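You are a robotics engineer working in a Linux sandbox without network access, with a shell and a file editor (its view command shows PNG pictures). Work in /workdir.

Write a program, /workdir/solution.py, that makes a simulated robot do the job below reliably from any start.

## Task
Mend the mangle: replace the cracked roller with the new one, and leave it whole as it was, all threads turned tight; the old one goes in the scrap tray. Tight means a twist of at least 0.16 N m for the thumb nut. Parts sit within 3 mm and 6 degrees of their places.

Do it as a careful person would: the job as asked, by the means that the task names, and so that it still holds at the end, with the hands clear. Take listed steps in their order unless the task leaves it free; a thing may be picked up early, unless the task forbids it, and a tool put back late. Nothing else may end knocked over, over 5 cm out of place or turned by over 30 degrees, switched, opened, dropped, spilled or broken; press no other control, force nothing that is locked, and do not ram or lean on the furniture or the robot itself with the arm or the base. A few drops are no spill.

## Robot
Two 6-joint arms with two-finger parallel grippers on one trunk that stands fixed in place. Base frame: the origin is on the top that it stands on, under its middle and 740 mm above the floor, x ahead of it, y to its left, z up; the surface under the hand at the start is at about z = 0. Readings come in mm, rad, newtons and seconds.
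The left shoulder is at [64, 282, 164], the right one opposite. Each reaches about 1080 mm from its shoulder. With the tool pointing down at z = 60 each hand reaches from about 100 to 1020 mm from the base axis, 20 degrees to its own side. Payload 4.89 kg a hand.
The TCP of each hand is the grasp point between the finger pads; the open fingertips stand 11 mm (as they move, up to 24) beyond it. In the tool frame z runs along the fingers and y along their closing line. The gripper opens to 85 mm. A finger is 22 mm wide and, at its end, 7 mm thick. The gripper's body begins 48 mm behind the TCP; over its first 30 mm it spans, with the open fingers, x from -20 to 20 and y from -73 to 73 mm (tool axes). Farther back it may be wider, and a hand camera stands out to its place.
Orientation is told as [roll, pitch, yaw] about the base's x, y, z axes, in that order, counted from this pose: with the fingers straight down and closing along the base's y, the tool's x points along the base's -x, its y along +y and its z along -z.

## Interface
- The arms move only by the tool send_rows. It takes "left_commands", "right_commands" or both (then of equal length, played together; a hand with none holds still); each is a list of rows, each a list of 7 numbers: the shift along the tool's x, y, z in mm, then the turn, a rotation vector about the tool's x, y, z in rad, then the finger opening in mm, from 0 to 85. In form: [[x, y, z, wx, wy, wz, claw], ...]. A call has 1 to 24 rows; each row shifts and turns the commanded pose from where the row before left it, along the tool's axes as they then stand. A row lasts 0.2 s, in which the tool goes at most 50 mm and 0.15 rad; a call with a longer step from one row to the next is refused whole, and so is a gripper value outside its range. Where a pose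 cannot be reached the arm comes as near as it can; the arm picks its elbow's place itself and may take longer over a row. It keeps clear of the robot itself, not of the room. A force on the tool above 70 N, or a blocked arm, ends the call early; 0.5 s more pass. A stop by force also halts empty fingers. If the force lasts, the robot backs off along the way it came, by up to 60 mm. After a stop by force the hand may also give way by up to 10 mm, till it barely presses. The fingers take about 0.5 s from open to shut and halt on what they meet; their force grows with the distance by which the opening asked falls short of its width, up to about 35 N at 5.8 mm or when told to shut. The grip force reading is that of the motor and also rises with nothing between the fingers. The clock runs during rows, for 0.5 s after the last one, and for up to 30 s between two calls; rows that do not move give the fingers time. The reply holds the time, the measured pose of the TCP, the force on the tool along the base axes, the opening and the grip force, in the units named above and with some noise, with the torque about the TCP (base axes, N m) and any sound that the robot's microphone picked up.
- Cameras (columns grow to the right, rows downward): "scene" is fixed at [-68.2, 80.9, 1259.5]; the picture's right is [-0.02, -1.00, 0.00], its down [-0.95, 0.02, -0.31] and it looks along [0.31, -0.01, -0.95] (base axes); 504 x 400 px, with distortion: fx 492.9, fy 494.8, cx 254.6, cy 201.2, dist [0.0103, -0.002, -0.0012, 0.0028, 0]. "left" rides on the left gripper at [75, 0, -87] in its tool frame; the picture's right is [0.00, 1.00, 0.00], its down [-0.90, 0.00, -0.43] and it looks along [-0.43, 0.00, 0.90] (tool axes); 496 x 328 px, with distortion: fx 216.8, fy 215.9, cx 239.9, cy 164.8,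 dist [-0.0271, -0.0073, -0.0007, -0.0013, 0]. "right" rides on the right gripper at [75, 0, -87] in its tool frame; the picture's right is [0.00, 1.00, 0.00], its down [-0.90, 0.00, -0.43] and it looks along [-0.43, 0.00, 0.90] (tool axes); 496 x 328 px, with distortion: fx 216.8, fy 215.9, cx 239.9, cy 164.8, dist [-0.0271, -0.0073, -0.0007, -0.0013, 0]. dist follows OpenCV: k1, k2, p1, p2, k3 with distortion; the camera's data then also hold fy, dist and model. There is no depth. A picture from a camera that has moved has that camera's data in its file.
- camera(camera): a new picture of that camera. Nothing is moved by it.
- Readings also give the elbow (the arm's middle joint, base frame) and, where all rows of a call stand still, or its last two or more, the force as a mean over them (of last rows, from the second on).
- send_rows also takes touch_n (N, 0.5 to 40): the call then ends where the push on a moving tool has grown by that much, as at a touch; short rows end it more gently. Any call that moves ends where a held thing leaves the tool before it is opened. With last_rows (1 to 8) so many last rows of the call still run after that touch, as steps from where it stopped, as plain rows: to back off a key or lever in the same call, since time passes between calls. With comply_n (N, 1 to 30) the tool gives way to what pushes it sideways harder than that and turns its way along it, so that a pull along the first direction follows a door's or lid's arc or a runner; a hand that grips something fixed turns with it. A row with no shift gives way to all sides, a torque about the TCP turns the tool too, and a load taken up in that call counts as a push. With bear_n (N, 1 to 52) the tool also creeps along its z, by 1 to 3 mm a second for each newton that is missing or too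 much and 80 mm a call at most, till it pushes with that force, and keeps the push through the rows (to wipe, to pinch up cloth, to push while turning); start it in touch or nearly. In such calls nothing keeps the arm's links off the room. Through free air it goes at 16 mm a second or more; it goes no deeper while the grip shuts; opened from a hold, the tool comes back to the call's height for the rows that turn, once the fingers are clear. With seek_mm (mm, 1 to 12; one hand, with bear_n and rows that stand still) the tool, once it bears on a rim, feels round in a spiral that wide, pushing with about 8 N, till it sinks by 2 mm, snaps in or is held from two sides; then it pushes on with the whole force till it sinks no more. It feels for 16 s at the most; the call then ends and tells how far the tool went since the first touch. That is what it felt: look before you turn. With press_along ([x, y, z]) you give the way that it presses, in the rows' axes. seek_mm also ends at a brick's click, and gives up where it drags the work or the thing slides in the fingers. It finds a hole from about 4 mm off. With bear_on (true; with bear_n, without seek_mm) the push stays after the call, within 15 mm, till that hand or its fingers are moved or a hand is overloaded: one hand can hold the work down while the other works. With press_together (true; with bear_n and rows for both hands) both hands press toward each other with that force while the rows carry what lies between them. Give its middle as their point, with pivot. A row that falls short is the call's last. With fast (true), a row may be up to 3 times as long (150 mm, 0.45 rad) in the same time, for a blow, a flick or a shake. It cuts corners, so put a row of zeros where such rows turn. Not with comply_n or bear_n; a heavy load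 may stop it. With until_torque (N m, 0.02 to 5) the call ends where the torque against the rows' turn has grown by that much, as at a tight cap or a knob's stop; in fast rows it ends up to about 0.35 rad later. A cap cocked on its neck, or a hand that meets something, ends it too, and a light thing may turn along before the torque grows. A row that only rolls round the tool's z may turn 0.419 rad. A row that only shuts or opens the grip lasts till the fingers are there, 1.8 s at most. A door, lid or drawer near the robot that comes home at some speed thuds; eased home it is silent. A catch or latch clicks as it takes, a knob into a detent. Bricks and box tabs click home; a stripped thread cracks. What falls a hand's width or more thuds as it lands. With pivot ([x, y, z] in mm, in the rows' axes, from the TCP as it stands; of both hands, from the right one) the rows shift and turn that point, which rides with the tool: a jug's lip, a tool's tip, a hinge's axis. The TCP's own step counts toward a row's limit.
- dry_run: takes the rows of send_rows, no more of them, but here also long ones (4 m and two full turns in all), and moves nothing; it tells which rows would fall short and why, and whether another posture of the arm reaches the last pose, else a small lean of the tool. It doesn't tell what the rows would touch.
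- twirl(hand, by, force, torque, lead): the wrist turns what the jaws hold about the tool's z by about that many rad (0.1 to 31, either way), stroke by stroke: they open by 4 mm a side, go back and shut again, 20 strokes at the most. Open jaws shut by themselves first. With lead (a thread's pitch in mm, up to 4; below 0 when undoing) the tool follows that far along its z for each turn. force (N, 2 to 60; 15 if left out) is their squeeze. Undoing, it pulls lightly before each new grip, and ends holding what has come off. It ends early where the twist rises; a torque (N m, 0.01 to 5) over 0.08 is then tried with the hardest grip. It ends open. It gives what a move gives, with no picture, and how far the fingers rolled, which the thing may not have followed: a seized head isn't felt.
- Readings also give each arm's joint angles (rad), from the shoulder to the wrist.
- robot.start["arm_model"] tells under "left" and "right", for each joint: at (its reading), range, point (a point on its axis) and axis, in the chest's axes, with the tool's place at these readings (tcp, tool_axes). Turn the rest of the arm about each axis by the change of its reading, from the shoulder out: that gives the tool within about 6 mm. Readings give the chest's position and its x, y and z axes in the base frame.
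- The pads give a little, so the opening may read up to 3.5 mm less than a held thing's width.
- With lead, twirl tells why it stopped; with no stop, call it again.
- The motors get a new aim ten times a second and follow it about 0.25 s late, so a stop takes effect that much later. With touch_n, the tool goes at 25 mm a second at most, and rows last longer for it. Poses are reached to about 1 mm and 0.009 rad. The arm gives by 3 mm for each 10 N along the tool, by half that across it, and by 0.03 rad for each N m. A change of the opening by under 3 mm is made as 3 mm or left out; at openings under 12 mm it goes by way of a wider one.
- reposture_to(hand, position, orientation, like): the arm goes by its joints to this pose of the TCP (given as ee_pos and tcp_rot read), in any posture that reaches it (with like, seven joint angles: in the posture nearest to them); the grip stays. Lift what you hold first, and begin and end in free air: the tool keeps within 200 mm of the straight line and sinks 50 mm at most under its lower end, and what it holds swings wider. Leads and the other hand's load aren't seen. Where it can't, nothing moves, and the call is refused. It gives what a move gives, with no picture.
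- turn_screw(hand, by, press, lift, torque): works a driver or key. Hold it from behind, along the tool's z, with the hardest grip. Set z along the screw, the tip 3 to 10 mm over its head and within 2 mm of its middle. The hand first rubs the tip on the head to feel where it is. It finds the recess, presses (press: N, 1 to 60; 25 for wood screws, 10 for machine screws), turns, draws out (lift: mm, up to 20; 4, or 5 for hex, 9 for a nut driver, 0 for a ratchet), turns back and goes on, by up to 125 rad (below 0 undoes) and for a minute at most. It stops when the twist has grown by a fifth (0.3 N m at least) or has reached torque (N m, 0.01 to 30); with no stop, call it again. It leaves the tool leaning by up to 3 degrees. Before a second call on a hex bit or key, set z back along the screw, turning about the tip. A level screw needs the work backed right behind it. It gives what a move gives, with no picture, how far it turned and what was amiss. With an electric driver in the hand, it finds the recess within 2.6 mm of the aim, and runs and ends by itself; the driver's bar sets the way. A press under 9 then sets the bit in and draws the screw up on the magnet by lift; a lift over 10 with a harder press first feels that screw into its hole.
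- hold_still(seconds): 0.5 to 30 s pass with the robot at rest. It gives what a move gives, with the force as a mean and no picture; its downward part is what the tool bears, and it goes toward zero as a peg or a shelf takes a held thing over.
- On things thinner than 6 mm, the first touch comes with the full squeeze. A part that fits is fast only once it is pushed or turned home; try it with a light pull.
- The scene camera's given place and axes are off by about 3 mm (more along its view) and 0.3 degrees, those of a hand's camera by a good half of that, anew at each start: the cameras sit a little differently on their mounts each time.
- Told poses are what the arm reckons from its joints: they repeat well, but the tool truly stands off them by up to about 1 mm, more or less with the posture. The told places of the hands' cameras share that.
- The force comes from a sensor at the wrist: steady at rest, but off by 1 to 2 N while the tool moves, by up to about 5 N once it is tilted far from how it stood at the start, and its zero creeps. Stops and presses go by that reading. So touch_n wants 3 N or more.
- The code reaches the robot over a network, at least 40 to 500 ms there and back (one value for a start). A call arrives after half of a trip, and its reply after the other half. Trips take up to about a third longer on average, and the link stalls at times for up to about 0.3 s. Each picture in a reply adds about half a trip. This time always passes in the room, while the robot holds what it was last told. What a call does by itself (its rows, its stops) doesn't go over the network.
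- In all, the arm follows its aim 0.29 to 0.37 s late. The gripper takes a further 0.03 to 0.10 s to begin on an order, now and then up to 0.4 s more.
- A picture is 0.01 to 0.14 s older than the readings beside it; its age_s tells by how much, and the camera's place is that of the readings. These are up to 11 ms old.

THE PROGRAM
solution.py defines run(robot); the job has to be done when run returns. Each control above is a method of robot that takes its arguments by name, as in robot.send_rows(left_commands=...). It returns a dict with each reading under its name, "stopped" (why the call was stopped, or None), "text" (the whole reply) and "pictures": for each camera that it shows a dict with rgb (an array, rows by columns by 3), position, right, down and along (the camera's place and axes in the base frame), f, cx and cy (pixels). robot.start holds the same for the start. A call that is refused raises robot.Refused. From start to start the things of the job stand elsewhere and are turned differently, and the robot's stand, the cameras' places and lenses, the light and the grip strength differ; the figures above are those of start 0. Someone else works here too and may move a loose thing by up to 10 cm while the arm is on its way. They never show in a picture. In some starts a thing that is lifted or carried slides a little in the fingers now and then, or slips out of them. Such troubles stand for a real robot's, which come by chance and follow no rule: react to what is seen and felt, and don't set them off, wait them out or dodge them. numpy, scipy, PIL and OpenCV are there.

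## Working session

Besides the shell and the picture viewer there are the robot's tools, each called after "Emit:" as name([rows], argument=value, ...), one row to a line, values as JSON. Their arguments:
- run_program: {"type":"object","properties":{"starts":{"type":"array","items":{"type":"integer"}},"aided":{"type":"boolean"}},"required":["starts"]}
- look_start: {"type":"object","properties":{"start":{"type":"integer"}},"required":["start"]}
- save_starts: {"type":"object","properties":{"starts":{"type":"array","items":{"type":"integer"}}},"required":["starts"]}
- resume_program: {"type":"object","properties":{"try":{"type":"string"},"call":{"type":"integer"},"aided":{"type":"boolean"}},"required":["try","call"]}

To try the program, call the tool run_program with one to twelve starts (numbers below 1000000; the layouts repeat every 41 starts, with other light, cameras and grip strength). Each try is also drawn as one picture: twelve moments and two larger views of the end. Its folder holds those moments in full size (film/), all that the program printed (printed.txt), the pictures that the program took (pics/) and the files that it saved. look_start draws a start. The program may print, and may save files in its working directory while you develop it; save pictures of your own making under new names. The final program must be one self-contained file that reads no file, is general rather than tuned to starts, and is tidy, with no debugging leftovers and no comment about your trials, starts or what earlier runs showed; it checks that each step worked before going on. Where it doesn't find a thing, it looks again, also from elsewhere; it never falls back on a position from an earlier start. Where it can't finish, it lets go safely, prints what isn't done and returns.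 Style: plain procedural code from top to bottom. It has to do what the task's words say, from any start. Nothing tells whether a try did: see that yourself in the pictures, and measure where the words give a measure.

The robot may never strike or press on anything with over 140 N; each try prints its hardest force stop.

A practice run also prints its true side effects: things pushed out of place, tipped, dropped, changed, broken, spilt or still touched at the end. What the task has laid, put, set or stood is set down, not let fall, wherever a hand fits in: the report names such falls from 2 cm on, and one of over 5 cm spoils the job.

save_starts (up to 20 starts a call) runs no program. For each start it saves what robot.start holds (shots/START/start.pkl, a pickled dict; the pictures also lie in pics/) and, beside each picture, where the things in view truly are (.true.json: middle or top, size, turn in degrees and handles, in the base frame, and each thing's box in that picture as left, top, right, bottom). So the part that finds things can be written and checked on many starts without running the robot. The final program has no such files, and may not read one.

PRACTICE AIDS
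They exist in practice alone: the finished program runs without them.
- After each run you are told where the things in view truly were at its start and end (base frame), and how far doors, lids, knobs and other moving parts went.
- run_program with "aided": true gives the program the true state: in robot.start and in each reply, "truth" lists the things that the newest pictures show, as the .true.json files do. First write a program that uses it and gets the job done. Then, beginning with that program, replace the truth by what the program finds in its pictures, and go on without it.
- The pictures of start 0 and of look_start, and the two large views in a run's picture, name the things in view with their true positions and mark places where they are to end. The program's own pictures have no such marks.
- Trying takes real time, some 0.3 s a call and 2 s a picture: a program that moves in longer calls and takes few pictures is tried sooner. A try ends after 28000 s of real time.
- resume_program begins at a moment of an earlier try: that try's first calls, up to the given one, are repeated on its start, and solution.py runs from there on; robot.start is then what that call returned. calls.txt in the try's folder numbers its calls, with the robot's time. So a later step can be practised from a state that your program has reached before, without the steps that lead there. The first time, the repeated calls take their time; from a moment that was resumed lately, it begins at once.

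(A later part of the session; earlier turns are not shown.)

```bash
cd /workdir/dev; cat plan.py
```

```text
# ---------------------------------------------------------------- what stands where

def add_thing(kind, name, seat=None):
    """A thing is at 'seat', 'table', 'tray' or 'perch' (lying on something); or at None while held or lost."""
    thing = dict(KINDS[kind], name=name, seat=seat, pose=seat, at='seat' if seat else None)
    world['things'].append(thing)
    return thing


def is_long(thing):
    return thing['size'][0] > 100


def half_height(thing, R):
    return np.abs(R[2]) @ thing['size'] / 2


def top(solid):
    centre, R, half = solid
    return centre[2] + np.abs(R[2]) @ half


def solids(thing):
    p, R = thing['pose']
    return [box(p + R @ centre, R, size) for centre, size in thing['model']['boxes']]


def known_boxes(*left_out):
    return world['fixed'] + [solid for thing in world['things'] if thing['at'] and thing['name'] not in left_out
                             for solid in solids(thing)]


def obstacles(thing):
    """The stacked boxes that rise above what a thing rests on."""
    p, R = thing['pose']
    return stack([solid for solid in known_boxes(thing['name']) if top(solid) > p[2] - half_height(thing, R) + 3])


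def mangle_boxes(crank_sides):
    """The mangle's plate, lower roller and crank, and on either side its post with the foot, bracket and rod."""
    pieces = [(0, 0, 6, 110, 290, PLATE_TOP, 0)] + [(0, 0, 88, 43, 182, 18, eighth * PI / 4) for eighth in range(4)]
    for side in crank_sides:
        pieces += [(0, side * 137, 88, 18, 56, 18, 0), (0, side * 160, 58, 20, 8, 82, 0),
                   (0, side * 190, 31, 24, 54, 24, 0)]
    for side in (-1, 1):
        pieces += [(0, side * BLOCK_V, 88, 60, 18, 154, 0), (0, side * 128, 108, 26, 42, 18, 0),
                   (0, side * ROD_V, 170, 8, 8, 120, 0)]
        pieces += [(out * 30, side * BLOCK_V, 33, 17, 18, 52, -out * 0.34) for out in (-1, 1)]
    return [box(on_mangle(*piece[:3]), spin(Z * world['yaw']) @ spin(Y * piece[6]), piece[3:6]) for piece in pieces]


def filling(thing):
    """Spheres that fill a thing, in its own axes."""
    spheres = []
    for centre, size in thing['model']['boxes']:
        radius = min(size) / 2
        grid = [np.linspace(-reach, reach, int(np.ceil(reach / 9)) + 1) for reach in np.array(size) / 2 - radius]
        spheres += [(*np.add(centre, point), radius) for point in itertools.product(*grid)]
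    return np.array(spheres)


def carried_spheres(load):
    """The held thing in the tool's axes, as it was taken and as it may slide."""
    spheres = placed(filling(load['thing']), load['offset'], load['turn'])
    return np.vstack([spheres, spheres + (0, 0, 10, 0)])


# ---------------------------------------------------------------- travelling

def least_room(hand, poses, jaw, stacked, carried=None):
    return min(clearance(hand, *pose, jaw, stacked, carried)
               for start, goal in zip(poses, poses[1:]) for pose in path(hand, start, goal, 20))


def route(hand, start, goal, jaw):
    """Poses that lead up, across and down again, no higher than needed; None if there is no clear way."""
    jaw_now = world['jaw'][hand]
    around = stack(known_boxes()), carried_spheres(world['load']) if world['load'] else None
    leaving = max(0, 5 - clearance(hand, *start, jaw_now, *around))
    arriving = max(0, 5 - clearance(hand, *goal, jaw, *around))
    best, best_merit = None, -10.0
    for height, bulge in itertools.product(np.arange(max(min(start[0][2], goal[0][2]), 140), 660, 25), (0, 130, 260)):
        raised, over = [(np.r_[q[:2], max(q[2], height)], Q) for q, Q in (start, goal)]
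        halves = path(hand, raised, over, 20)
        middle = halves[len(halves) // 2]
        across = [raised, (middle[0] + bulge * X, middle[1]), over] if bulge else [raised, over]
        merit = min(least_room(hand, across, jaw, *around) - 15, 5) - (height + bulge) / 200
        if merit > best_merit:
            upright = min(least_room(hand, [start, raised], jaw_now, *around) + leaving,
                          least_room(hand, [over, goal], jaw, *around) + arriving)
            merit -= 3 * max(0, 4 - upright)
            if merit > best_merit:
                best, best_merit = across, merit
        if best_merit > 5 - height / 200:
            break
    return best


def stand_by(hand):
    if world['busy'] == hand:
        if not (travel(hand, *ready_pose(hand), 85) and move(hand, *standby_pose(hand))):
            raise Stuck(f'the {hand} hand cannot get clear')
        world['busy'] = None


def travel(hand, p, R, jaw=None):
    """Take a hand to a pose while the other one stands by. Returns whether it arrived."""
    if world['busy'] != hand:
        stand_by(other(hand))
        world['busy'] = hand
        move(hand, *ready_pose(hand))
    jaw = world['jaw'][hand] if jaw is None else jaw
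    poses = route(hand, world['aim'][hand], (p, R), jaw)
    if poses is None:
        legs = route(hand, world['aim'][hand], ready_pose(hand), jaw), route(hand, ready_pose(hand), (p, R), jaw)
        poses = all(legs) and legs[0] + legs[1]
    for count, pose in enumerate(poses or ()):
        start = world['aim'][hand]
        if not move(hand, *pose, jaw if count else None):
            world['bumps'] += touched()
            move(hand, *start, step=20)
            if world['bumps'] > 2:
                raise Stuck('something unseen is in the way of the arms')
            return False
    return bool(poses) and move_exactly(hand, p, R, jaw, within=1.5)


# ---------------------------------------------------------------- choosing grasps and places

# What a grasp may have, either way: pitches, rolls, shifts along the thing, and skews that the jaws take out.
SLANTS = (0.35, PI / 4, 1.0, 1.2, 1.35)
STYLES = {
    'square': ((), (), (), ()), 'nut': (SLANTS, (0.25,), (), (0.25, 0.5)), 'block': (SLANTS, (0.25,), (14,), (0.25, 0.5)),
    'yoke to seat': ((), (), (15,), ()), 'yoke': ((0.3, 0.55), (0.2,), (30, 60, 95, 125), ()),
    'roller to seat': ((), (0.2, 0.4, 0.6), (15,), ()), 'roller': ((0.35,), (0.2, 0.4, 0.6, 0.85), (15, 35, 55), ()),
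}


def parking(thing):
    """Free places on the table (cost, foot, yaw), the near and roomy ones first."""
    new_roller = [(centre, R, half + 45) for rival in world['things'] if rival['kind'] == 'new roller'
                  and rival['at'] in ('table', 'perch') and rival is not thing for centre, R, half in solids(rival)]
    stacked = stack(known_boxes(thing['name']) + new_roller + world['blocked'])
    (_, right), (far, left) = world['table']
    reach = max(thing['size'][0] / 2 - 18, 0)
    footprint = np.array([(x, 0, 20, 20) for x in np.linspace(-reach, reach, int(reach / 12) + 1)])
    places = []
    for yaw in world['yaw'] + np.array([0, PI / 2]):
        R = spin(Z * yaw)
        for x, y in itertools.product(np.arange(230, far - 90, 30), np.arange(right + 200, left - 200, 30)):
            foot = np.array([x, y, 0])
            room = gap(placed(footprint, foot, R), stacked)
            if room > 45:
                cost = (apart(foot, thing['pose'][0]) + apart(foot, thing['seat'][0])) / 200 - min(room, 65) / 30
                places += [(cost, foot, yaw), (cost, foot, yaw - PI)]
    places.sort(key=lambda place: place[0])
    return [(0, foot, yaw) for _, foot, yaw in places[:600]]


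def places_for(thing, goal):
    """The ways (cost, foot, the tool's yaw) to set a thing down at its 'seat', in the 'tray' or on the 'table'."""
    if goal == 'table':
        return parking(thing)
    p, R = thing['seat'] if goal == 'seat' else world['tray']['pose']
    foot = np.r_[p[:2], p[2] - thing['size'][2] / 2 if goal == 'seat' else TRAY_FLOOR]
    turns = (0, PI, PI / 2, -PI / 2) if thing['kind'] == 'nut' else (0, PI)
    return [(0 if is_long(thing) or not turn else 2, foot, bearing(R[:, 0]) + turn) for turn in turns]


def choose_place(hand, load, goal, places):
    """The cheapest of the places that the hand can reach with this load: its cost, and the thing's pose there."""
    thing = load['thing']
    stacked, carried = stack(known_boxes(thing['name'])), carried_spheres(load)
    best = None
    for cost, foot, yaw in places:
        tool = tool_axes(yaw, *load['laid'])
        R = tool @ load['level']
        centre = foot + half_height(thing, R) * Z
        p = centre - tool @ load['offset']
        if goal == 'seat':
            room = clearance(hand, p + (thing['free'] + 12) * Z, tool, 32, stacked, carried) + 8
            cost += 3 * (thing['kind'] in ('block', 'yoke') and R[:, 0] @ thing['seat'][1][:, 0] < 0)
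        else:
            room = min([clearance(hand, p - back * tool[:, 2], tool, load['jaw'], stacked) for back in (0, 45)]
                       + [clearance(hand, p + up * Z, tool, 32, stacked, carried) for up in (60, 130, 200)])
        if goal == 'table' and room > 12:
            ready = R[2, 2] > 0.7 or is_long(thing)
            again = tool_axes(yaw) if ready else tool_axes(yaw if R[2, 2] < -0.7 else bearing(R[:, 2]), PI / 4)
            room = min(clearance(world['main'], centre - back * again[:, 2], again, load['jaw'], stacked)
                       for back in ((thing['grip'],) if ready else (30, 130)))
        if room > (12 if goal == 'table' else 3) and (best is None or cost < best[0]):
            best = cost, (centre, R)
            if cost == 0:
                break
    return best


def grasp_styles(thing, goal):
    """Ways to take a thing (cost, hand, yaw, pitch, roll, shift along it, skew, spare opening), cheapest first."""
    R, kind, seated = thing['pose'][1], thing['kind'], thing['at'] == 'seat'
    flat, plain = abs(R[2, 2]) > 0.7 or is_long(thing), seated or goal == 'seat'
    hands = (world['main'],) if seated or (plain and kind != 'new roller') else HANDS
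    disc = kind == 'nut' and flat
    count = 24 if disc else 2 if plain or is_long(thing) else 4
    yaws = bearing(R[:, 0] if flat else R[:, 2]) + np.arange(count) * 2 * PI / count
    name = 'square' if seated or (plain and not is_long(thing)) else kind.split()[-1] + ' to seat' * plain
    choices = [{0, *sizes, *np.negative(sizes)} for sizes in STYLES[name]]
    styles = []
    for hand, yaw, pitch, roll, shift, skew, spare in itertools.product(hands, yaws, *choices, (16, 10)):
        if (disc and skew) or abs(shift) > np.abs(heading(yaw) @ R) @ thing['size'] / 2 - 8:
            continue
        turn = abs(wrap(yaw + skew - bearing(R[:, 0] if seated else -world['aim'][hand][1][:, 0])))
        cost = (hand != world['main']) + turn / 3 + 5 * abs(pitch) + 8 * abs(roll) + abs(shift) / 7 + (16 - spare) / 3
        if R[2, 2] < 0.7 and not is_long(thing) and not rights_it(thing, yaw, pitch):
            cost += 15
        styles.append((cost + 16 * abs(skew), hand, yaw, pitch, roll, shift, skew, spare))
    return sorted(styles)


def rights_it(thing, yaw, pitch):
    """Whether a thing taken at this pitch, and set down at the opposite one, comes a quarter turn nearer upright."""
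    up = thing['pose'][1][:, 2]
    return abs(pitch) == PI / 4 and (spin(-2 * pitch * heading(yaw + PI / 2)) @ up)[2] > up[2] + 0.5


def make_grasp(thing, hand, yaw, pitch, roll, shift, skew, spare):
    """The tool's pose for a style of grasp, how the thing will then sit in the hand, and how it is laid down."""
    centre, R = thing['pose']
    below = half_height(thing, R)
    sloped = spin(-np.arcsin(R[2, 0]) * heading(bearing(R[:, 0]) + PI / 2)) if is_long(thing) else UPRIGHT
    R, tool = sloped.T @ R, tool_axes(yaw, pitch)
    if 'roller' in thing['kind'] or (thing['kind'] == 'nut' and abs(R[2, 2]) > 0.7):
        R = spin(Z * yaw) @ (UPRIGHT if R[2, 2] > 0 else UPSIDE_DOWN)
    width, span = (np.abs(heading(yaw + askew + PI / 2) @ R) @ thing['size'] for askew in (0, skew))
    depth = thing['grip'] if R[2, 2] > 0.7 and not pitch else min(thing['grip'], 16.5)
    turn, offset = tool.T @ R, depth * Z - shift * heading(yaw) @ tool
    tool = sloped @ spin(skew * Z) @ spin(roll * heading(yaw)) @ tool
    tipped = 0.7 * (is_long(thing) and R[2, 2] < 0.7)
    laid = -pitch if rights_it(thing, yaw, pitch) else np.clip(pitch, -1.1, 1.1), tipped
    for axes, height in ((tool, below), (tool_axes(yaw, *laid), half_height(thing, tool_axes(yaw, *laid) @ turn))):
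        tips = min(lowest(hand_spheres(-axes @ offset, axes, jaw)[:8]) for jaw in (width, span + spare))
        up = axes[2] * (1, 0, 1)
        offset -= max(0, 2.5 - height - tips) * up / (up @ up)
    return dict(thing=thing, hand=hand, p=centre - tool @ offset, R=tool, width=width, jaw=span + spare,
                offset=offset, turn=turn, level=turn, laid=laid)


def way_out(grasp, stacked):
    """Shifts that take a grasped thing into the open: straight up, or first to one side. None if neither is clear."""
    thing, hand, width = grasp['thing'], grasp['hand'], grasp['width']
    if thing['at'] == 'seat':
        return [(thing['free'] + 2) * Z]
    held = placed(filling(thing), grasp['offset'], grasp['turn'])
    core = held - (0, 0, 0, max(0, 4 - gap(placed(held, grasp['p'], grasp['R']), stacked)))
    sides = [heading(bearing(grasp['R'][:, 1]) + eighth * PI / 4) for eighth in range(8)]
    best, best_merit = None, -np.inf
    for far, side, up in [(0, X, 13), *itertools.product((40, 90, 160), sides, (13, 4))]:
        cost = far / 45 + (13 - up) / 9
        least = max(1, best_merit + cost)
        shifts = [up * Z, up * Z + far * side, 45 * Z + far * side]
        poses = [(grasp['p'] + shift, grasp['R']) for shift in shifts + [240 * Z + far * side]]
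        room = min(clearance(hand, *poses[-1], width, stacked, carried_spheres(grasp)) - 8, 8) if least < 8 else 0
        if room > least:
            room = min(room, least_room(hand, poses, width, stacked, core))
        if room > least:
            best, best_merit = shifts if far else shifts[2:], room - cost
    return best


def plan(thing, goal, failed):
    """The best grasp that takes a thing to a goal, or None. Styles that have failed are put last."""
    if goal == 'seat' and (thing['pose'][1][2, 2] < 0.98 or thing['at'] == 'seat'):
        return None
    stacked, places = obstacles(thing), places_for(thing, goal)
    backs = (45,) if thing['at'] == 'seat' else (0, 20, 45, 110)
    best, best_merit = None, -np.inf
    for cost, hand, *style in grasp_styles(thing, goal):
        if 14 - cost <= best_merit:
            break
        grasp = make_grasp(thing, hand, *style)
        p, tool = grasp['p'], grasp['R']
        cost += 4 * sum(hand == tried['hand'] and np.linalg.norm(p - tried['p']) < 6
                        and np.abs(tool - tried['R']).max() < 0.15 for tried in failed)
        room = 14
        for back in backs:
            if room > max(2, best_merit + cost):
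                room = min(room, clearance(hand, p - back * tool[:, 2], tool, grasp['jaw'], stacked))
        if room > max(2, best_merit + cost):
            grasp['way'] = way_out(grasp, stacked)
            place = grasp['way'] and choose_place(hand, grasp, goal, places)
            if place and room - cost - place[0] > best_merit:
                best, best_merit = dict(grasp, goal=goal), room - cost - place[0]
    return best
```

```bash
cd /workdir/dev; cat look.py
```

```text
# ---------------------------------------------------------------- looking for things

def look(hand):
    picture = world['robot'].camera(camera=hand)['pictures'][hand]
    return make_view(picture, hand, measured(hand), reading(hand, 'opening'))


def tour(near):
    """Views from all over the table, beginning near a point."""
    stops = sorted(itertools.product((230, 430, 600), (-640, -320, 0, 320, 640)), key=lambda stop: apart(near, stop))
    for turned, (x, y) in itertools.product((False, True), stops):
        p, R = np.array([x, y, 400.0]), tool_axes(-np.copysign(PI / 2, y) * turned)
        for hand in HANDS[::-1] if y > 0 else HANDS:
            if clearance(hand, p, R, 85, stack(known_boxes())) > 20 and travel(hand, p, R, 85):
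                yield look(hand)
                break


def hiding(thing, floor=0.0):
    """Boxes for what could be taken for the thing, or stand in front of it."""
    boxes = known_boxes(thing['name'], 'the scrap tray', 'the cradle' if thing['kind'] == 'new roller' else '')
    boxes += [box(shoulder * (1, 1, 0.5), UPRIGHT, (140, 140, shoulder[2])) for shoulder in world['shoulder'].values()]
    return [(centre, R, half + 1.5) for centre, R, half in boxes if top((centre, R, half)) > floor + PLATE_TOP]


def make_out(thing, views, least, **where):
    """The pose at which a large thing's colour shows best. While it shows too little, more views are taken."""
    hidden = hiding(thing, where.get('floor', 0))
    found = [entry for view in views for entry in search(view, thing, hidden, **where)]
    more = tour(world['origin'])
    while not any(score > least for score, _ in found):
        view = next(more, None)
        if view is None:
            raise Stuck(f"{thing['name']} is not to be found")
        views.append(view)
        found = search(view, thing, hidden, **where)
    return max(found, key=lambda entry: entry[0])[1]


def look_down_on(p, yaw, lowest_height=190, leeway=4):
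    """A close view of a point, from where the hand has room and as little as may be stands in the way.

    The camera looks along yaw, give or take leeway eighths of a turn."""
    stacked = stack(known_boxes())
    screens = stack([solid for solid in known_boxes() if top(solid) > p[2] + 45] + world['fixed'][:1])
    options = []
    for hand, eighths, height, back in itertools.product(HANDS, range(-leeway, leeway + 1), (0, 70, 150), (0, 70, 140)):
        turn = yaw + eighths * PI / 4
        q, R = p + (lowest_height + height) * Z - back * heading(turn), tool_axes(turn)
        ray = np.c_[np.linspace(p + 12 * Z, q + R @ world['mount'][hand][0], 16), np.linspace(16, 4, 16)]
        cost = height / 30 + back / 30 + (0, 1.5, 0.7, 1.5)[eighths % 4] - min(gap(ray[1:], screens), 5)
        cost += abs(wrap(turn - bearing(-world['aim'][hand][1][:, 0]))) / 5 + 2 * (hand != world['main'])
        options.append((cost, hand, q, R))
    for _, hand, q, R in sorted(options, key=lambda option: option[0]):
        if q[0] > NEAREST_X and clearance(hand, q, R, 85, stacked) > 15 and travel(hand, q, R, 85):
            return look(hand)
    return None


def ledges():
    """Boxes on which a small thing may come to lie: the mangle's plate, the tray's floor and the yoke."""
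    p, R = world['tray']['pose']
    return [world['fixed'][0], box(np.r_[p[:2], 0], R, (272, 107, 2 * TRAY_FLOOR))] + [
        solids(thing)[0] for thing in world['things'] if thing['kind'] == 'yoke' and thing['at'] == 'seat']


def floor_under(p):
    return max([0] + [top((centre, R, half)) for centre, R, half in ledges()
                      if (np.abs((p - centre) @ R) < half)[:2].all() and top((centre, R, half)) < p[2] + 10])


def variants(thing, p, R):
    """Poses that the colours alone cannot tell apart."""
    if is_long(thing):
        return [(p + shift * R[:, 0], R) for shift in (0, -14, 14, -28, 28)]
    return [(p, R)] if abs(R[2, 2]) > 0.7 else [(p, R), (p, spin(PI * Z) @ R)]


def is_believed(view, thing, pose, share, score):
    """Whether enough of a thing was seen. A nut that shows its brass needs less outline; on its side it must."""
    p, R = pose
    outlined = share + max(score - 0.6, 0) / 2 > thing['share']
    if thing['kind'] != 'nut':
        return outlined
    brass = sample(shares(view, 'brass'), project(view, p + 0.7 * NUT['edges'][:, :3] @ R.T)).mean()
    return (brass > 0.25 and share > 0.24) or (outlined and abs(R[2, 2]) > 0.7)


def which_way_up(views, nut, p):
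    """The pose of a nut that lies flat: upside down if its boss shows."""
    boss = fit_pose(views, NUT_BOSS, (p, UPSIDE_DOWN), np.array([1, 1, 0, 0, 0, 0]), (2, 2))[1]
    return fit_thing(views, nut, (p, UPSIDE_DOWN if boss > 0.09 else UPRIGHT), 1, 0, 0, (2, 2))[0]


def sight(views, thing, near):
    """The pose near a point at which the thing's colours and outline fit close views best, or None."""
    floors = [0] + [top(ledge) for ledge in ledges()
                    if not is_long(thing) and gap(np.array([[*near[:2], top(ledge), 0]]), stack([ledge])) < 100]
    best, best_merit = None, 0.0
    for floor, view in itertools.product(floors, views):
        for score, rough in search(view, thing, hiding(thing, floor), near, 150 if len(views) == 1 else 30, floor):
            if score > 0.4 and (is_long(thing) or floor_under(rough[0]) == floor):
                for pose in variants(thing, *rough):
                    pose, share = fit_thing(views, thing, pose, 6, 6 * (thing['kind'] == 'new roller'), 0.3)
                    merit = share + 0.2 * score - apart(pose[0], near) / 2000
                    if merit > best_merit and is_believed(view, thing, pose, share, score):
                        best, best_merit = pose, merit
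    if best and thing['kind'] == 'nut' and abs(best[1][2, 2]) > 0.7:
        return which_way_up(views, thing, best[0])
    return best


def examine(thing, near):
    """Look closely for a thing near a point. A small one that is not as it was left is looked at from three sides."""
    left_at, before = thing['pose']
    aim, yaw, views = np.r_[near[:2], 10], bearing(before[:, 0]), []
    for _ in range(7):
        view = look_down_on(aim, yaw + len(views) * PI / 2, 100 if views else 190)
        pose = view and sight(views + [view], thing, aim)
        if not pose:
            return False
        p, R = pose
        views = views + [view] if apart(p, aim) < 15 else []
        as_left = np.linalg.norm(p - left_at) < 10 and min(R[2, 2], before[2, 2]) > 0.7
        if len(views) >= (1 if is_long(thing) or as_left else 3):
            if R[2, 2] > 0.7 and R[:, 0] @ before[:, 0] < 0:
                R = spin(Z * PI) @ R
            thing.update(pose=(p, R), views=views, at='perch' if floor_under(p) else 'table')
            return True
        aim, yaw = p, bearing(R[:, 0]) if is_long(thing) else yaw
    return False


def sight_fallen(views, thing, near):
    """The pose at which a long thing, lying, leaning or back in its seat, fits views from several sides best."""
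    layered = [(view, colour_layers(view, thing['colours'], world['room'])) for view in views]
    rough = [entry for view in views for entry in search(view, thing, hiding(thing), near, 450)[:1]]
    rough = [pose for score, pose in rough + search_leaning(layered, thing, near) if score > 0.35] + [thing['seat']]
    rolls = np.arange(4 if thing['kind'] == 'yoke' else 1) * PI / 4
    slack = np.array([8, 6, 6, 0.2 * (len(rolls) > 1), 0.06, 0.06])
    best, best_merit = None, thing['share'] + 0.17
    for (p, R), shift, roll in itertools.product(rough, (-12, 0, 12), rolls):
        (p, R), share = fit_pose(views, thing['model'], (p + shift * R[:, 0], R @ spin(roll * X)), slack)
        merit = share + 0.4 * colour_score(layered, thing['coloured'], R, np.array([[*p, 0, 0]]))[0]
        if merit > best_merit and is_possible(thing, (p, R)):
            best, best_merit = (p, R), merit
    return best


def trace(thing, near):
    """Look from four sides for a long thing that has fallen near a point, and may lean on something."""
    for _ in range(3):
        views = [look_down_on(np.r_[near[:2], 60], world['yaw'] + (i + 0.5) * PI / 2, 250, 1) for i in range(4)]
        views = [view for view in views if view]
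        pose = len(views) > 1 and sight_fallen(views, thing, near)
        if not pose:
            return False
        p, R = pose
        if np.linalg.norm(p - thing['seat'][0]) < 7:
            thing.update(pose=thing['seat'], at='seat')
            return True
        if apart(p, near) < 90:
            rest = ON_SIDE if thing['kind'] == 'yoke' and abs(R[2, 1]) > abs(R[2, 2]) else UPRIGHT
            axis, height = R[:, 0] * np.copysign(1, R[:, 0] @ thing['pose'][1][:, 0]), half_height(thing, rest)
            flat = p[2] < height + 3
            R = spin(Z * bearing(axis)) @ spin(-np.arcsin(axis[2]) * Y * (not flat)) @ rest
            thing.update(pose=(np.r_[p[:2], height] if flat else p, R), views=views, at='table' if flat else 'perch')
            return True
        near = p
    return False


def find(thing):
    """Find a loose thing: where it was last, else anywhere on the table."""
    last = thing['pose'][0]
    inspect = trace if is_long(thing) and thing['at'] != 'table' else examine
    thing['at'] = None
    if inspect(thing, last):
        return
    seen = []
    for view in tour(last):
        for score, (p, _) in search(view, thing, hiding(thing))[:4]:
            if score > 0.45 and sum(apart(p, q) < 25 for q in seen) < 2:
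                seen.append(p)
                if inspect(thing, p):
                    return
    raise Stuck(f"{thing['name']} is not to be found")


def look_round(fallen):
    """Look again at the loose parts that a fallen thing may have knocked."""
    for thing in world['things']:
        if thing is not fallen and thing['seat'] and thing['at'] == 'table':
            near = apart(thing['pose'][0], fallen['pose'][0]) < (thing['size'][0] + fallen['size'][0]) / 2 + 70
            if near and not examine(thing, thing['pose'][0]):
                thing['at'] = None


def find_tray():
    tray = world['tray']
    view = look_down_on(tray['pose'][0], bearing(tray['pose'][1][:, 1]), 300)
    tray['pose'] = make_out(tray, [view] if view else [], 0.5)


def find_rod(p):
    """A seated nut's middle, and the view from right above that shows it. While it is not seen, the search widens."""
    hand, R, wider = world['main'], tool_axes(world['yaw']), 0
    for _ in range(6):
        if not travel(hand, p + (43.5 + wider) * Z, R, 46):
            break
        view = look(hand)
        starts = [p + (x, y, 0) for x in range(-8 - wider, 9 + wider, 4) for y in range(-16 - wider, 17 + wider, 4)]
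        (q, _), share = max((fit_pose([view], NUT_DISC, (start, UPRIGHT), np.array([4, 4, 0, 0, 0, 0]))
                             for start in starts), key=lambda fit: fit[1])
        if share < 0.28:
            wider += 12
        elif apart(p, q) < 1.5 and not wider:
            return q, view
        else:
            p, wider = q, 0
    raise Stuck('a thumb nut is not to be seen on the mangle')


def place_mangle(first, second, crank_sides=(-1, 1)):
    """Set the mangle's frame from its two rods, with u pointing away from the robot."""
    world['origin'] = (first + second) / 2 * (1, 1, 0)
    world['yaw'] = bearing(second - first) % PI - PI / 2
    world['fixed'] = mangle_boxes(crank_sides) + world['room']


def survey_room():
    """Look over the table with both hands, and note the walls at its far and left edges. Returns the views."""
    views = []
    for hand in HANDS[::-1]:
        if not travel(hand, *ready_pose(hand), 85):
            raise Stuck('the table cannot be surveyed')
        picture = world['robot'].camera(camera=hand)['pictures'][hand]
        calibrate(hand, picture)
        views.append(make_view(picture, hand, measured(hand), 85))
        world['tint'][hand] = table_tint(views[-1])
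    world['table'] = table_bounds(views)
    far, left = world['table'][1]
    world['room'] += [box((far + 50, 0, 500), UPRIGHT, (100, 3000, 1000)),
                      box((0, left + 50, 500), UPRIGHT, (3000, 100, 1000))]
    return views


def survey_mangle(views):
    """Find the mangle by its plate and its yoke, then exactly by its nuts. Returns the places of the nuts."""
    p = make_out(dict(KINDS['plate'], name='the mangle'), views, 0.3)[0]
    yoke = dict(KINDS['yoke'], name='the yoke', rests=(UPRIGHT,))
    p, R = make_out(yoke, views, 0.6, near=p, radius=70, floor=YOKE_Z - 8)
    place_mangle(p - ROD_V * R[:, 0], p + ROD_V * R[:, 0])
    room = {hand: min(clearance(hand, on_mangle(0, v, 260), tool_axes(0), 46, stack(world['room']))
                      for v in (-ROD_V, 0, ROD_V)) for hand in HANDS}
    world['main'] = 'right' if room['right'] > min(room['left'], 24) else 'left'
    views += filter(None, [look_down_on(p, world['yaw'], 210)])
    rough = [pose for view in views for score, pose in search(view, yoke, (), p, 50, YOKE_Z - 8) if score > 0.5]
    p, R = max((fit_thing(views, yoke, pose, 6, 0, 0.05) for pose in rough + [(p, R)]), key=lambda fit: fit[1])[0]
    world['room'] += leaflet_boxes(views)
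    place_mangle(p - ROD_V * R[:, 0], p + ROD_V * R[:, 0])

    right, right_view = find_rod(on_mangle(0, -ROD_V, NUT_Z))
    left, left_view = find_rod(right + 2 * ROD_V * heading(world['yaw'] + PI / 2))
    if abs(apart(right, left) - 2 * ROD_V) > 3:
        raise Stuck('the thumb nuts do not stand as on this mangle')
    place_mangle(right, left)
    crank = [side for side, view in ((-1, right_view), (1, left_view))
             if sample(shares(view, 'green'), project(view, on_mangle(0, side * 160, 88))) > 0.5]
    place_mangle(right, left, crank or (-1, 1))
    return right, left


def survey():
    """Find the table, the mangle and what stands round it. Returns the things by name."""
    views = survey_room()
    rods = survey_mangle(views)
    across, along = spin(Z * world['yaw']), spin(Z * (world['yaw'] + PI / 2))
    for side, word, rod in zip((-1, 1), ('right', 'left'), rods):
        add_thing('nut', f'the {word} nut', (np.r_[rod[:2], LOOSE_NUT_Z], across))
        add_thing('block', f'the {word} block', (on_mangle(0, side * BLOCK_V, BLOCK_Z), along * (side, side, 1)))
    add_thing('yoke', 'the yoke', (on_mangle(0, 0, YOKE_Z), along))
    old = add_thing('old roller', 'the cracked roller', (on_mangle(0, 0, ROLLER_Z), along))
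    world['tray'], new = add_thing('tray', 'the scrap tray'), add_thing('new roller', 'the new roller')
    for thing in (world['tray'], new):
        thing.update(pose=make_out(thing, views, 0.62), at='table')
    new['seat'] = old['seat']
    cradle = add_thing('cradle', 'the cradle')
    found = [entry for view in views for entry in search(view, cradle, hiding(cradle)) if entry[0] > 0.7]
    if found:
        cradle.update(pose=max(found, key=lambda entry: entry[0])[1], at='table')
    return {thing['name']: thing for thing in world['things']}
```

```bash
cd /workdir/dev; cat job.py
```

```text
# ---------------------------------------------------------------- taking and setting down

def lift(grasp):
    """Lift a gripped thing into the open, a leaning one by its lower end first. Returns whether it came free."""
    hand, thing = grasp['hand'], grasp['thing']
    (p, R), axis = world['aim'][hand], thing['pose'][1][:, 0]
    slope = np.clip(axis[2], -0.15, 0.15) * is_long(thing)
    raised, eased = p + abs(slope) * thing['size'][0] / 2 * Z, spin(slope * heading(bearing(axis) + PI / 2)) @ R
    shifts = [ORIGIN] + grasp['way'] if abs(slope) > 0.02 else grasp['way']
    if all(move(hand, raised + shift, eased, step=5, touch_n=25) for shift in shifts):
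        return True
    move(hand, p, R, step=5, touch_n=8)
    return False


def take(grasp):
    """Grip a thing and lift it into the open. Returns whether it is held."""
    thing, hand, p, R = grasp['thing'], grasp['hand'], grasp['p'], grasp['R']
    slanted = R[2, 2] > -0.99
    if not (travel(hand, p - (110 if slanted else 45) * R[:, 2], R, grasp['jaw'])
            and move_exactly(hand, p - 45 * R[:, 2], R, within=0.8)):
        return False
    if thing['at'] != 'seat':
        view = look(hand)
        pose = fit_thing([view] + thing['views'], thing, thing['pose'], 3, 3 * is_long(thing), 0.1, (5, 4, 3, 2, 2))[0]
        pose, share = fit_thing([view], thing, pose, 0.5, 0, 0.01, (2, 2))
        if share < (0.2 if pose[1][2, 2] > 0.7 else 0.14):
            return False
        turned = np.eye(3) if thing['kind'] == 'nut' else pose[1] @ thing['pose'][1].T
        p, R = pose[0] + turned @ (p - thing['pose'][0]), turned @ R
        thing['pose'] = pose
        move_exactly(hand, p - 45 * R[:, 2], R, within=0.8)
    above = p - 45 * R[:, 2]
    if not move(hand, p, step=5, touch_n=7):
        if np.linalg.norm(measured(hand)[0] - p) > 4:
            move(hand, above, step=15)
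            return False
        move(hand, measured(hand)[0] + 3 * Z)
    set_jaw(hand, 0)
    if abs(reading(hand, 'opening') + 0.7 - grasp['width']) < 4.5:
        p, R = measured(hand)
        was_at, thing['at'] = thing['at'], None
        sag = (grasp['p'][2] - p[2]) * R[2] * (was_at == 'seat')
        world['load'] = dict(grasp, offset=(grasp['offset'] + sag) * (1, 0, 1))
        if lift(grasp):
            return True
        world['load'], thing['at'] = None, was_at
    set_jaw(hand, grasp['jaw'])
    move(hand, above, step=15)
    return False


def check_hold(hand):
    """Measure how the thing sits between the fingers now."""
    load = world['load']
    thing, (p, R), view = load['thing'], measured(hand), look(hand)
    slack = np.array([1.5, 0.3, 4, 0, 0.05, 0.01] if is_long(thing) else [2, 0.3, 4, 0, 0.005, 0.005])
    (q, Q), share = max((fit_pose([view], thing['model'], (p + R @ load['offset'] - slide * Z, R @ load['turn']), slack)
                         for slide in (0, -5, 5, 10, 15, 20)), key=lambda fit: fit[1])
    if share > 0.3:
        load['offset'] = (q - p) @ R - thing['bias']
        if is_long(thing):
            load['turn'] = R.T @ Q


def held_centre(hand):
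    p, R = measured(hand)
    return p + R @ world['load']['offset']


def fit_in(hand, centre, R):
    """Lower the held thing into its seat. Returns whether it has come down all the way."""
    load = world['load']
    for attempt, (du, dv) in enumerate([(0, 0), (0, 0), (1, 0), (-1, 0), (0, 1), (0, -1)]):
        check_hold(hand)
        tool = R @ load['turn'].T
        p = centre + 1.2 * (du * R[:, 1] + dv * R[:, 0]) - tool @ load['offset']
        above = p + load['thing']['free'] * Z
        move_exactly(hand, above, tool)
        move(hand, p - 6 * Z, step=5, touch_n=8 + 2 * attempt)
        if touched():
            if held_centre(hand)[2] - centre[2] > 2.5:
                check_hold(hand)
            if held_centre(hand)[2] - centre[2] > 2.5:
                send(hand, still_rows(0), bear_n=10, seek_mm=4)
            if abs(held_centre(hand)[2] - centre[2]) < 3:
                return True
        move(hand, world['aim'][hand][0] * (1, 1, 0) + above * Z, step=10)
    return False


def lay_down(hand, centre, R):
    """Lower the held thing until it is borne. Returns whether that was at the height expected."""
    load = world['load']
    p = centre - R @ load['level'].T @ load['offset']
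    move(hand, p - 8 * Z, step=4, touch_n=5)
    slid_far = reading(hand, 'opening') < load['width'] - 6
    if touched() and measured(hand)[0][2] - p[2] < (30 if slid_far else 20):
        return True
    world['blocked'].append(box(centre, R, load['thing']['size']))
    move(hand, p + 60 * Z, step=15)
    return False


def release(hand, at):
    load, world['load'] = world['load'], None
    p, R = measured(hand)
    thing = load['thing']
    thing.update(at=at, pose=thing['seat'] if at == 'seat' else (p + R @ load['offset'], R @ load['level']))
    set_jaw(hand, load['jaw'])
    move(hand, p - 45 * R[:, 2], step=15)


def put(hand, goal):
    """Set the held thing down at its goal or, failing that, on the table."""
    load = world['load']
    thing = load['thing']
    for goal in (goal, 'table', 'table', 'table'):
        place = choose_place(hand, load, goal, places_for(thing, goal))
        if place:
            centre, R = place[1]
            tool = R @ load['level'].T
            hover = thing['free'] + 12 if goal == 'seat' else 40
            if not travel(hand, centre - tool @ load['offset'] + hover * Z, tool):
                world['blocked'].append(box(centre, R, thing['size']))
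            elif (fit_in if goal == 'seat' else lay_down)(hand, centre, R):
                release(hand, goal)
                return
    raise Stuck(f"there is no place for {thing['name']}")


def note_drop():
    """Let what has slipped out come to rest, and note where to look for it."""
    load, world['load'] = world['load'], None
    thing, hand = load['thing'], load['hand']
    p, R = measured(hand)
    centre, seat = p + R @ load['offset'], thing['seat'][0]
    if not is_long(thing) and apart(centre, seat) < 60 and centre[2] > seat[2] - 10:
        thing.update(at='seat', pose=thing['seat'])
    else:
        thing.update(at=None, pose=(centre, R @ load['level']))
    world['robot'].hold_still(seconds=4)
    set_jaw(hand, load['jaw'])
    move(hand, p - 30 * R[:, 2], step=15)


def lies_in_tray(roller):
    (p, R), (centre, axes) = roller['pose'], world['tray']['pose']
    ends = (np.array([p - 110 * R[:, 0], p + 110 * R[:, 0]]) - centre) @ axes
    return (np.abs(ends) < (138, 50, 20)).all()


def bring(thing, goal):
    """Take a thing from wherever it is to its 'seat', the 'tray' or a free place on the 'table'."""
    failed = []
    for _ in range(12):
        was_at = thing['at']
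        if was_at != 'seat':
            find(thing)
        if was_at is None:
            look_round(thing)
        if goal == 'tray':
            find_tray()
        in_tray = goal == 'tray' and lies_in_tray(thing)
        if thing['at'] == goal == 'table' or (in_tray and was_at == 'tray'):
            return
        grasp = plan(thing, goal, failed) or plan(thing, 'table', failed)
        if in_tray and (failed or grasp is None):
            return
        if grasp is None:
            raise Stuck(f"{thing['name']} lies where it cannot be taken")
        try:
            if take(grasp):
                failed = []
                put(grasp['hand'], grasp['goal'])
                if thing['at'] == goal != 'tray':
                    return
            else:
                failed.append(grasp)
                if len(failed) > 1:
                    thing['at'] = None
        except Dropped:
            note_drop()
    raise Stuck(f"{thing['name']} could not be brought to the {goal}")


# ---------------------------------------------------------------- the threads

def go_to_nut(nut, height):
    """Put the open fingers round a nut on its rod."""
    hand, p = world['main'], np.r_[nut['seat'][0][:2], height + nut['grip']]
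    if not (travel(hand, p + 25 * Z, tool_axes(world['yaw']), 46) and move(hand, p, step=5, touch_n=7)):
        raise Stuck(f"{nut['name']} cannot be reached")
    return hand


def regrip(hand, nut, roll, height):
    """Open, roll the wrist to this angle, and grip the nut again squarely on its rod."""
    send(hand, still_rows(40, 1) + roll_rows(roll - wrist_roll(hand), 40) + still_rows(40))
    world['aim'][hand] = measured(hand)
    upright = tool_axes(bearing(-measured(hand)[1][:, 0]))
    move_exactly(hand, np.r_[nut['seat'][0][:2], height + nut['grip']], upright, within=0.9)
    idle = force(hand)
    set_jaw(hand, 0)
    if not 24 < reading(hand, 'opening') < 33:
        raise Stuck(f"{nut['name']} is not on its rod")
    return idle


def leave_nut(hand):
    send(hand, still_rows(46) + roll_rows(np.clip(wrist_roll(hand), -2.5, 2.5) - wrist_roll(hand), 46))
    move(hand, world['aim'][hand][0] + 25 * Z, step=15)


def unscrew(nut):
    """Turn a nut back, stroke by stroke, until it follows a light pull."""
    hand, height, stroke = go_to_nut(nut, NUT_Z), NUT_Z, 5.8
    rise = stroke / (2 * PI) * THREAD_PITCH
    for _ in range(14):
        idle = regrip(hand, nut, stroke / 2, height)
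        send(hand, roll_rows(-stroke, 0, -rise) + [[0, 0, -2.5, 0, 0, 0, 0]] + still_rows(0, 3))
        free = idle[2] - force(hand)[2] < 2.5
        send(hand, [[0, 0, 2.5, 0, 0, 0, 0]])
        height = min(height + rise, LOOSE_NUT_Z)
        if free and height > LOOSE_NUT_Z - 2:
            leave_nut(hand)
            return
    raise Stuck(f"{nut['name']} does not come off its thread")


def twist_home(hand, nut):
    """Turn a seated nut on in small steps until it stands fast. Returns the greatest twist that it bore."""
    if wrist_roll(hand) > 1.4:
        regrip(hand, nut, wrist_roll(hand) - PI, NUT_Z)
    send(hand, roll_rows(-0.02, 0) + still_rows(0))
    idle, greatest = reading(hand, 'ft_torque')[2], 0.0
    for _ in range(60):
        send(hand, roll_rows(0.025, 0) + still_rows(0, 1))
        greatest = max(greatest, reading(hand, 'ft_torque')[2] - max(idle, 0))
        if greatest > FINAL_TWIST:
            break
    return greatest


def tighten(nut):
    """Run a loose nut down its thread and turn it tight. Returns the twist reached."""
    hand, height, stroke = go_to_nut(nut, LOOSE_NUT_Z), LOOSE_NUT_Z, 1.75 * PI
    fall = stroke / (2 * PI) * THREAD_PITCH
    for count in range(16):
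        regrip(hand, nut, -2.9, height)
        rows = [[0, 0, 1.0 * (count == 0), 0, 0, 0, 0]] + roll_rows(stroke, 0, fall)
        if not send(hand, rows, until_torque=0.15):
            twist = twist_home(hand, nut)
            if twist > 1.5 * TIGHT_TWIST:
                leave_nut(hand)
                if count < 3:
                    raise Stuck(f"{nut['name']} stands fast too high on its rod")
                return twist
        height = max(height - fall, NUT_Z)
    raise Stuck(f"{nut['name']} does not turn tight")


# ---------------------------------------------------------------- the job

def let_go():
    """Set down what is held, as gently as can be, and take the hands away."""
    hand = world['load'] and world['load']['hand']
    try:
        if hand:
            put(hand, 'table')
    except Stuck:
        move(hand, world['aim'][hand][0] * (1, 1, 0), step=5, touch_n=5)
        release(hand, 'table')
    for hand in HANDS:
        if world['aim'][hand][0][2] < 300:
            move(hand, world['aim'][hand][0] + 40 * Z, jaw=max(world['jaw'][hand], 46), step=10)
            move(hand, np.r_[world['aim'][hand][0][:2], 400])


def begin(robot):
    world.update(robot=robot, reply=robot.start, main=HANDS[0], busy=None, load=None, bumps=0)
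    world.update(things=[], blocked=[], origin=300 * X)
    world['aim'] = {hand: measured(hand) for hand in HANDS}
    world['jaw'] = {hand: 85 for hand in HANDS}
    world['mount'], world['tint'] = {hand: CAMERA_MOUNT for hand in HANDS}, {}
    world['shoulder'] = {hand: np.add(robot.start['chest position'], robot.start['arm_model'][hand]['point'][0])
                         for hand in HANDS}
    world['feet'] = np.array([(*world['shoulder'][hand][:2], z, 78) for hand in HANDS for z in (0, 50, 100, 160)])
    world['resting'] = {hand: arm_posture(hand, *standby_pose(hand))[2] for hand in HANDS}
    world['fixed'] = world['room'] = [box(*solid) for solid in MAST]


def run(robot):
    begin(robot)
    nuts, blocks = ['the right nut', 'the left nut'], ['the right block', 'the left block']
    steps = [step for nut in nuts for step in ((nut, 'unscrewed'), (nut, 'table'))]
    steps += [(name, 'table') for name in ['the yoke'] + blocks] + [('the cracked roller', 'tray')]
    steps += [(name, 'seat') for name in ['the new roller'] + blocks + ['the yoke']]
    steps += [step for nut in nuts for step in ((nut, 'seat'), (nut, 'tightened'))]
    try:
        for hand in sorted(HANDS, key=lambda hand: abs(world['aim'][hand][0][1])):
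            move(hand, *ready_pose(hand), 85)
        for hand in HANDS:
            move(hand, *standby_pose(hand))
        things = survey()
        while steps:
            name, goal = steps[0]
            if goal == 'unscrewed':
                unscrew(things[name])
            elif goal == 'tightened':
                print(f'{name} is tight at {tighten(things[name]):.2f} N m')
            else:
                bring(things[name], goal)
            steps.pop(0)
        for hand in HANDS:
            stand_by(hand)
        print('The mangle is mended.')
    except (Stuck, robot.Refused) as trouble:
        print(f'Stopped: {trouble}. Not done: ' + ', '.join(f'{name} ({goal})' for name, goal in steps))
        try:
            let_go()
        except (Stuck, Dropped, robot.Refused) as trouble:
            print(f'The hands could not be cleared: {trouble}')
```

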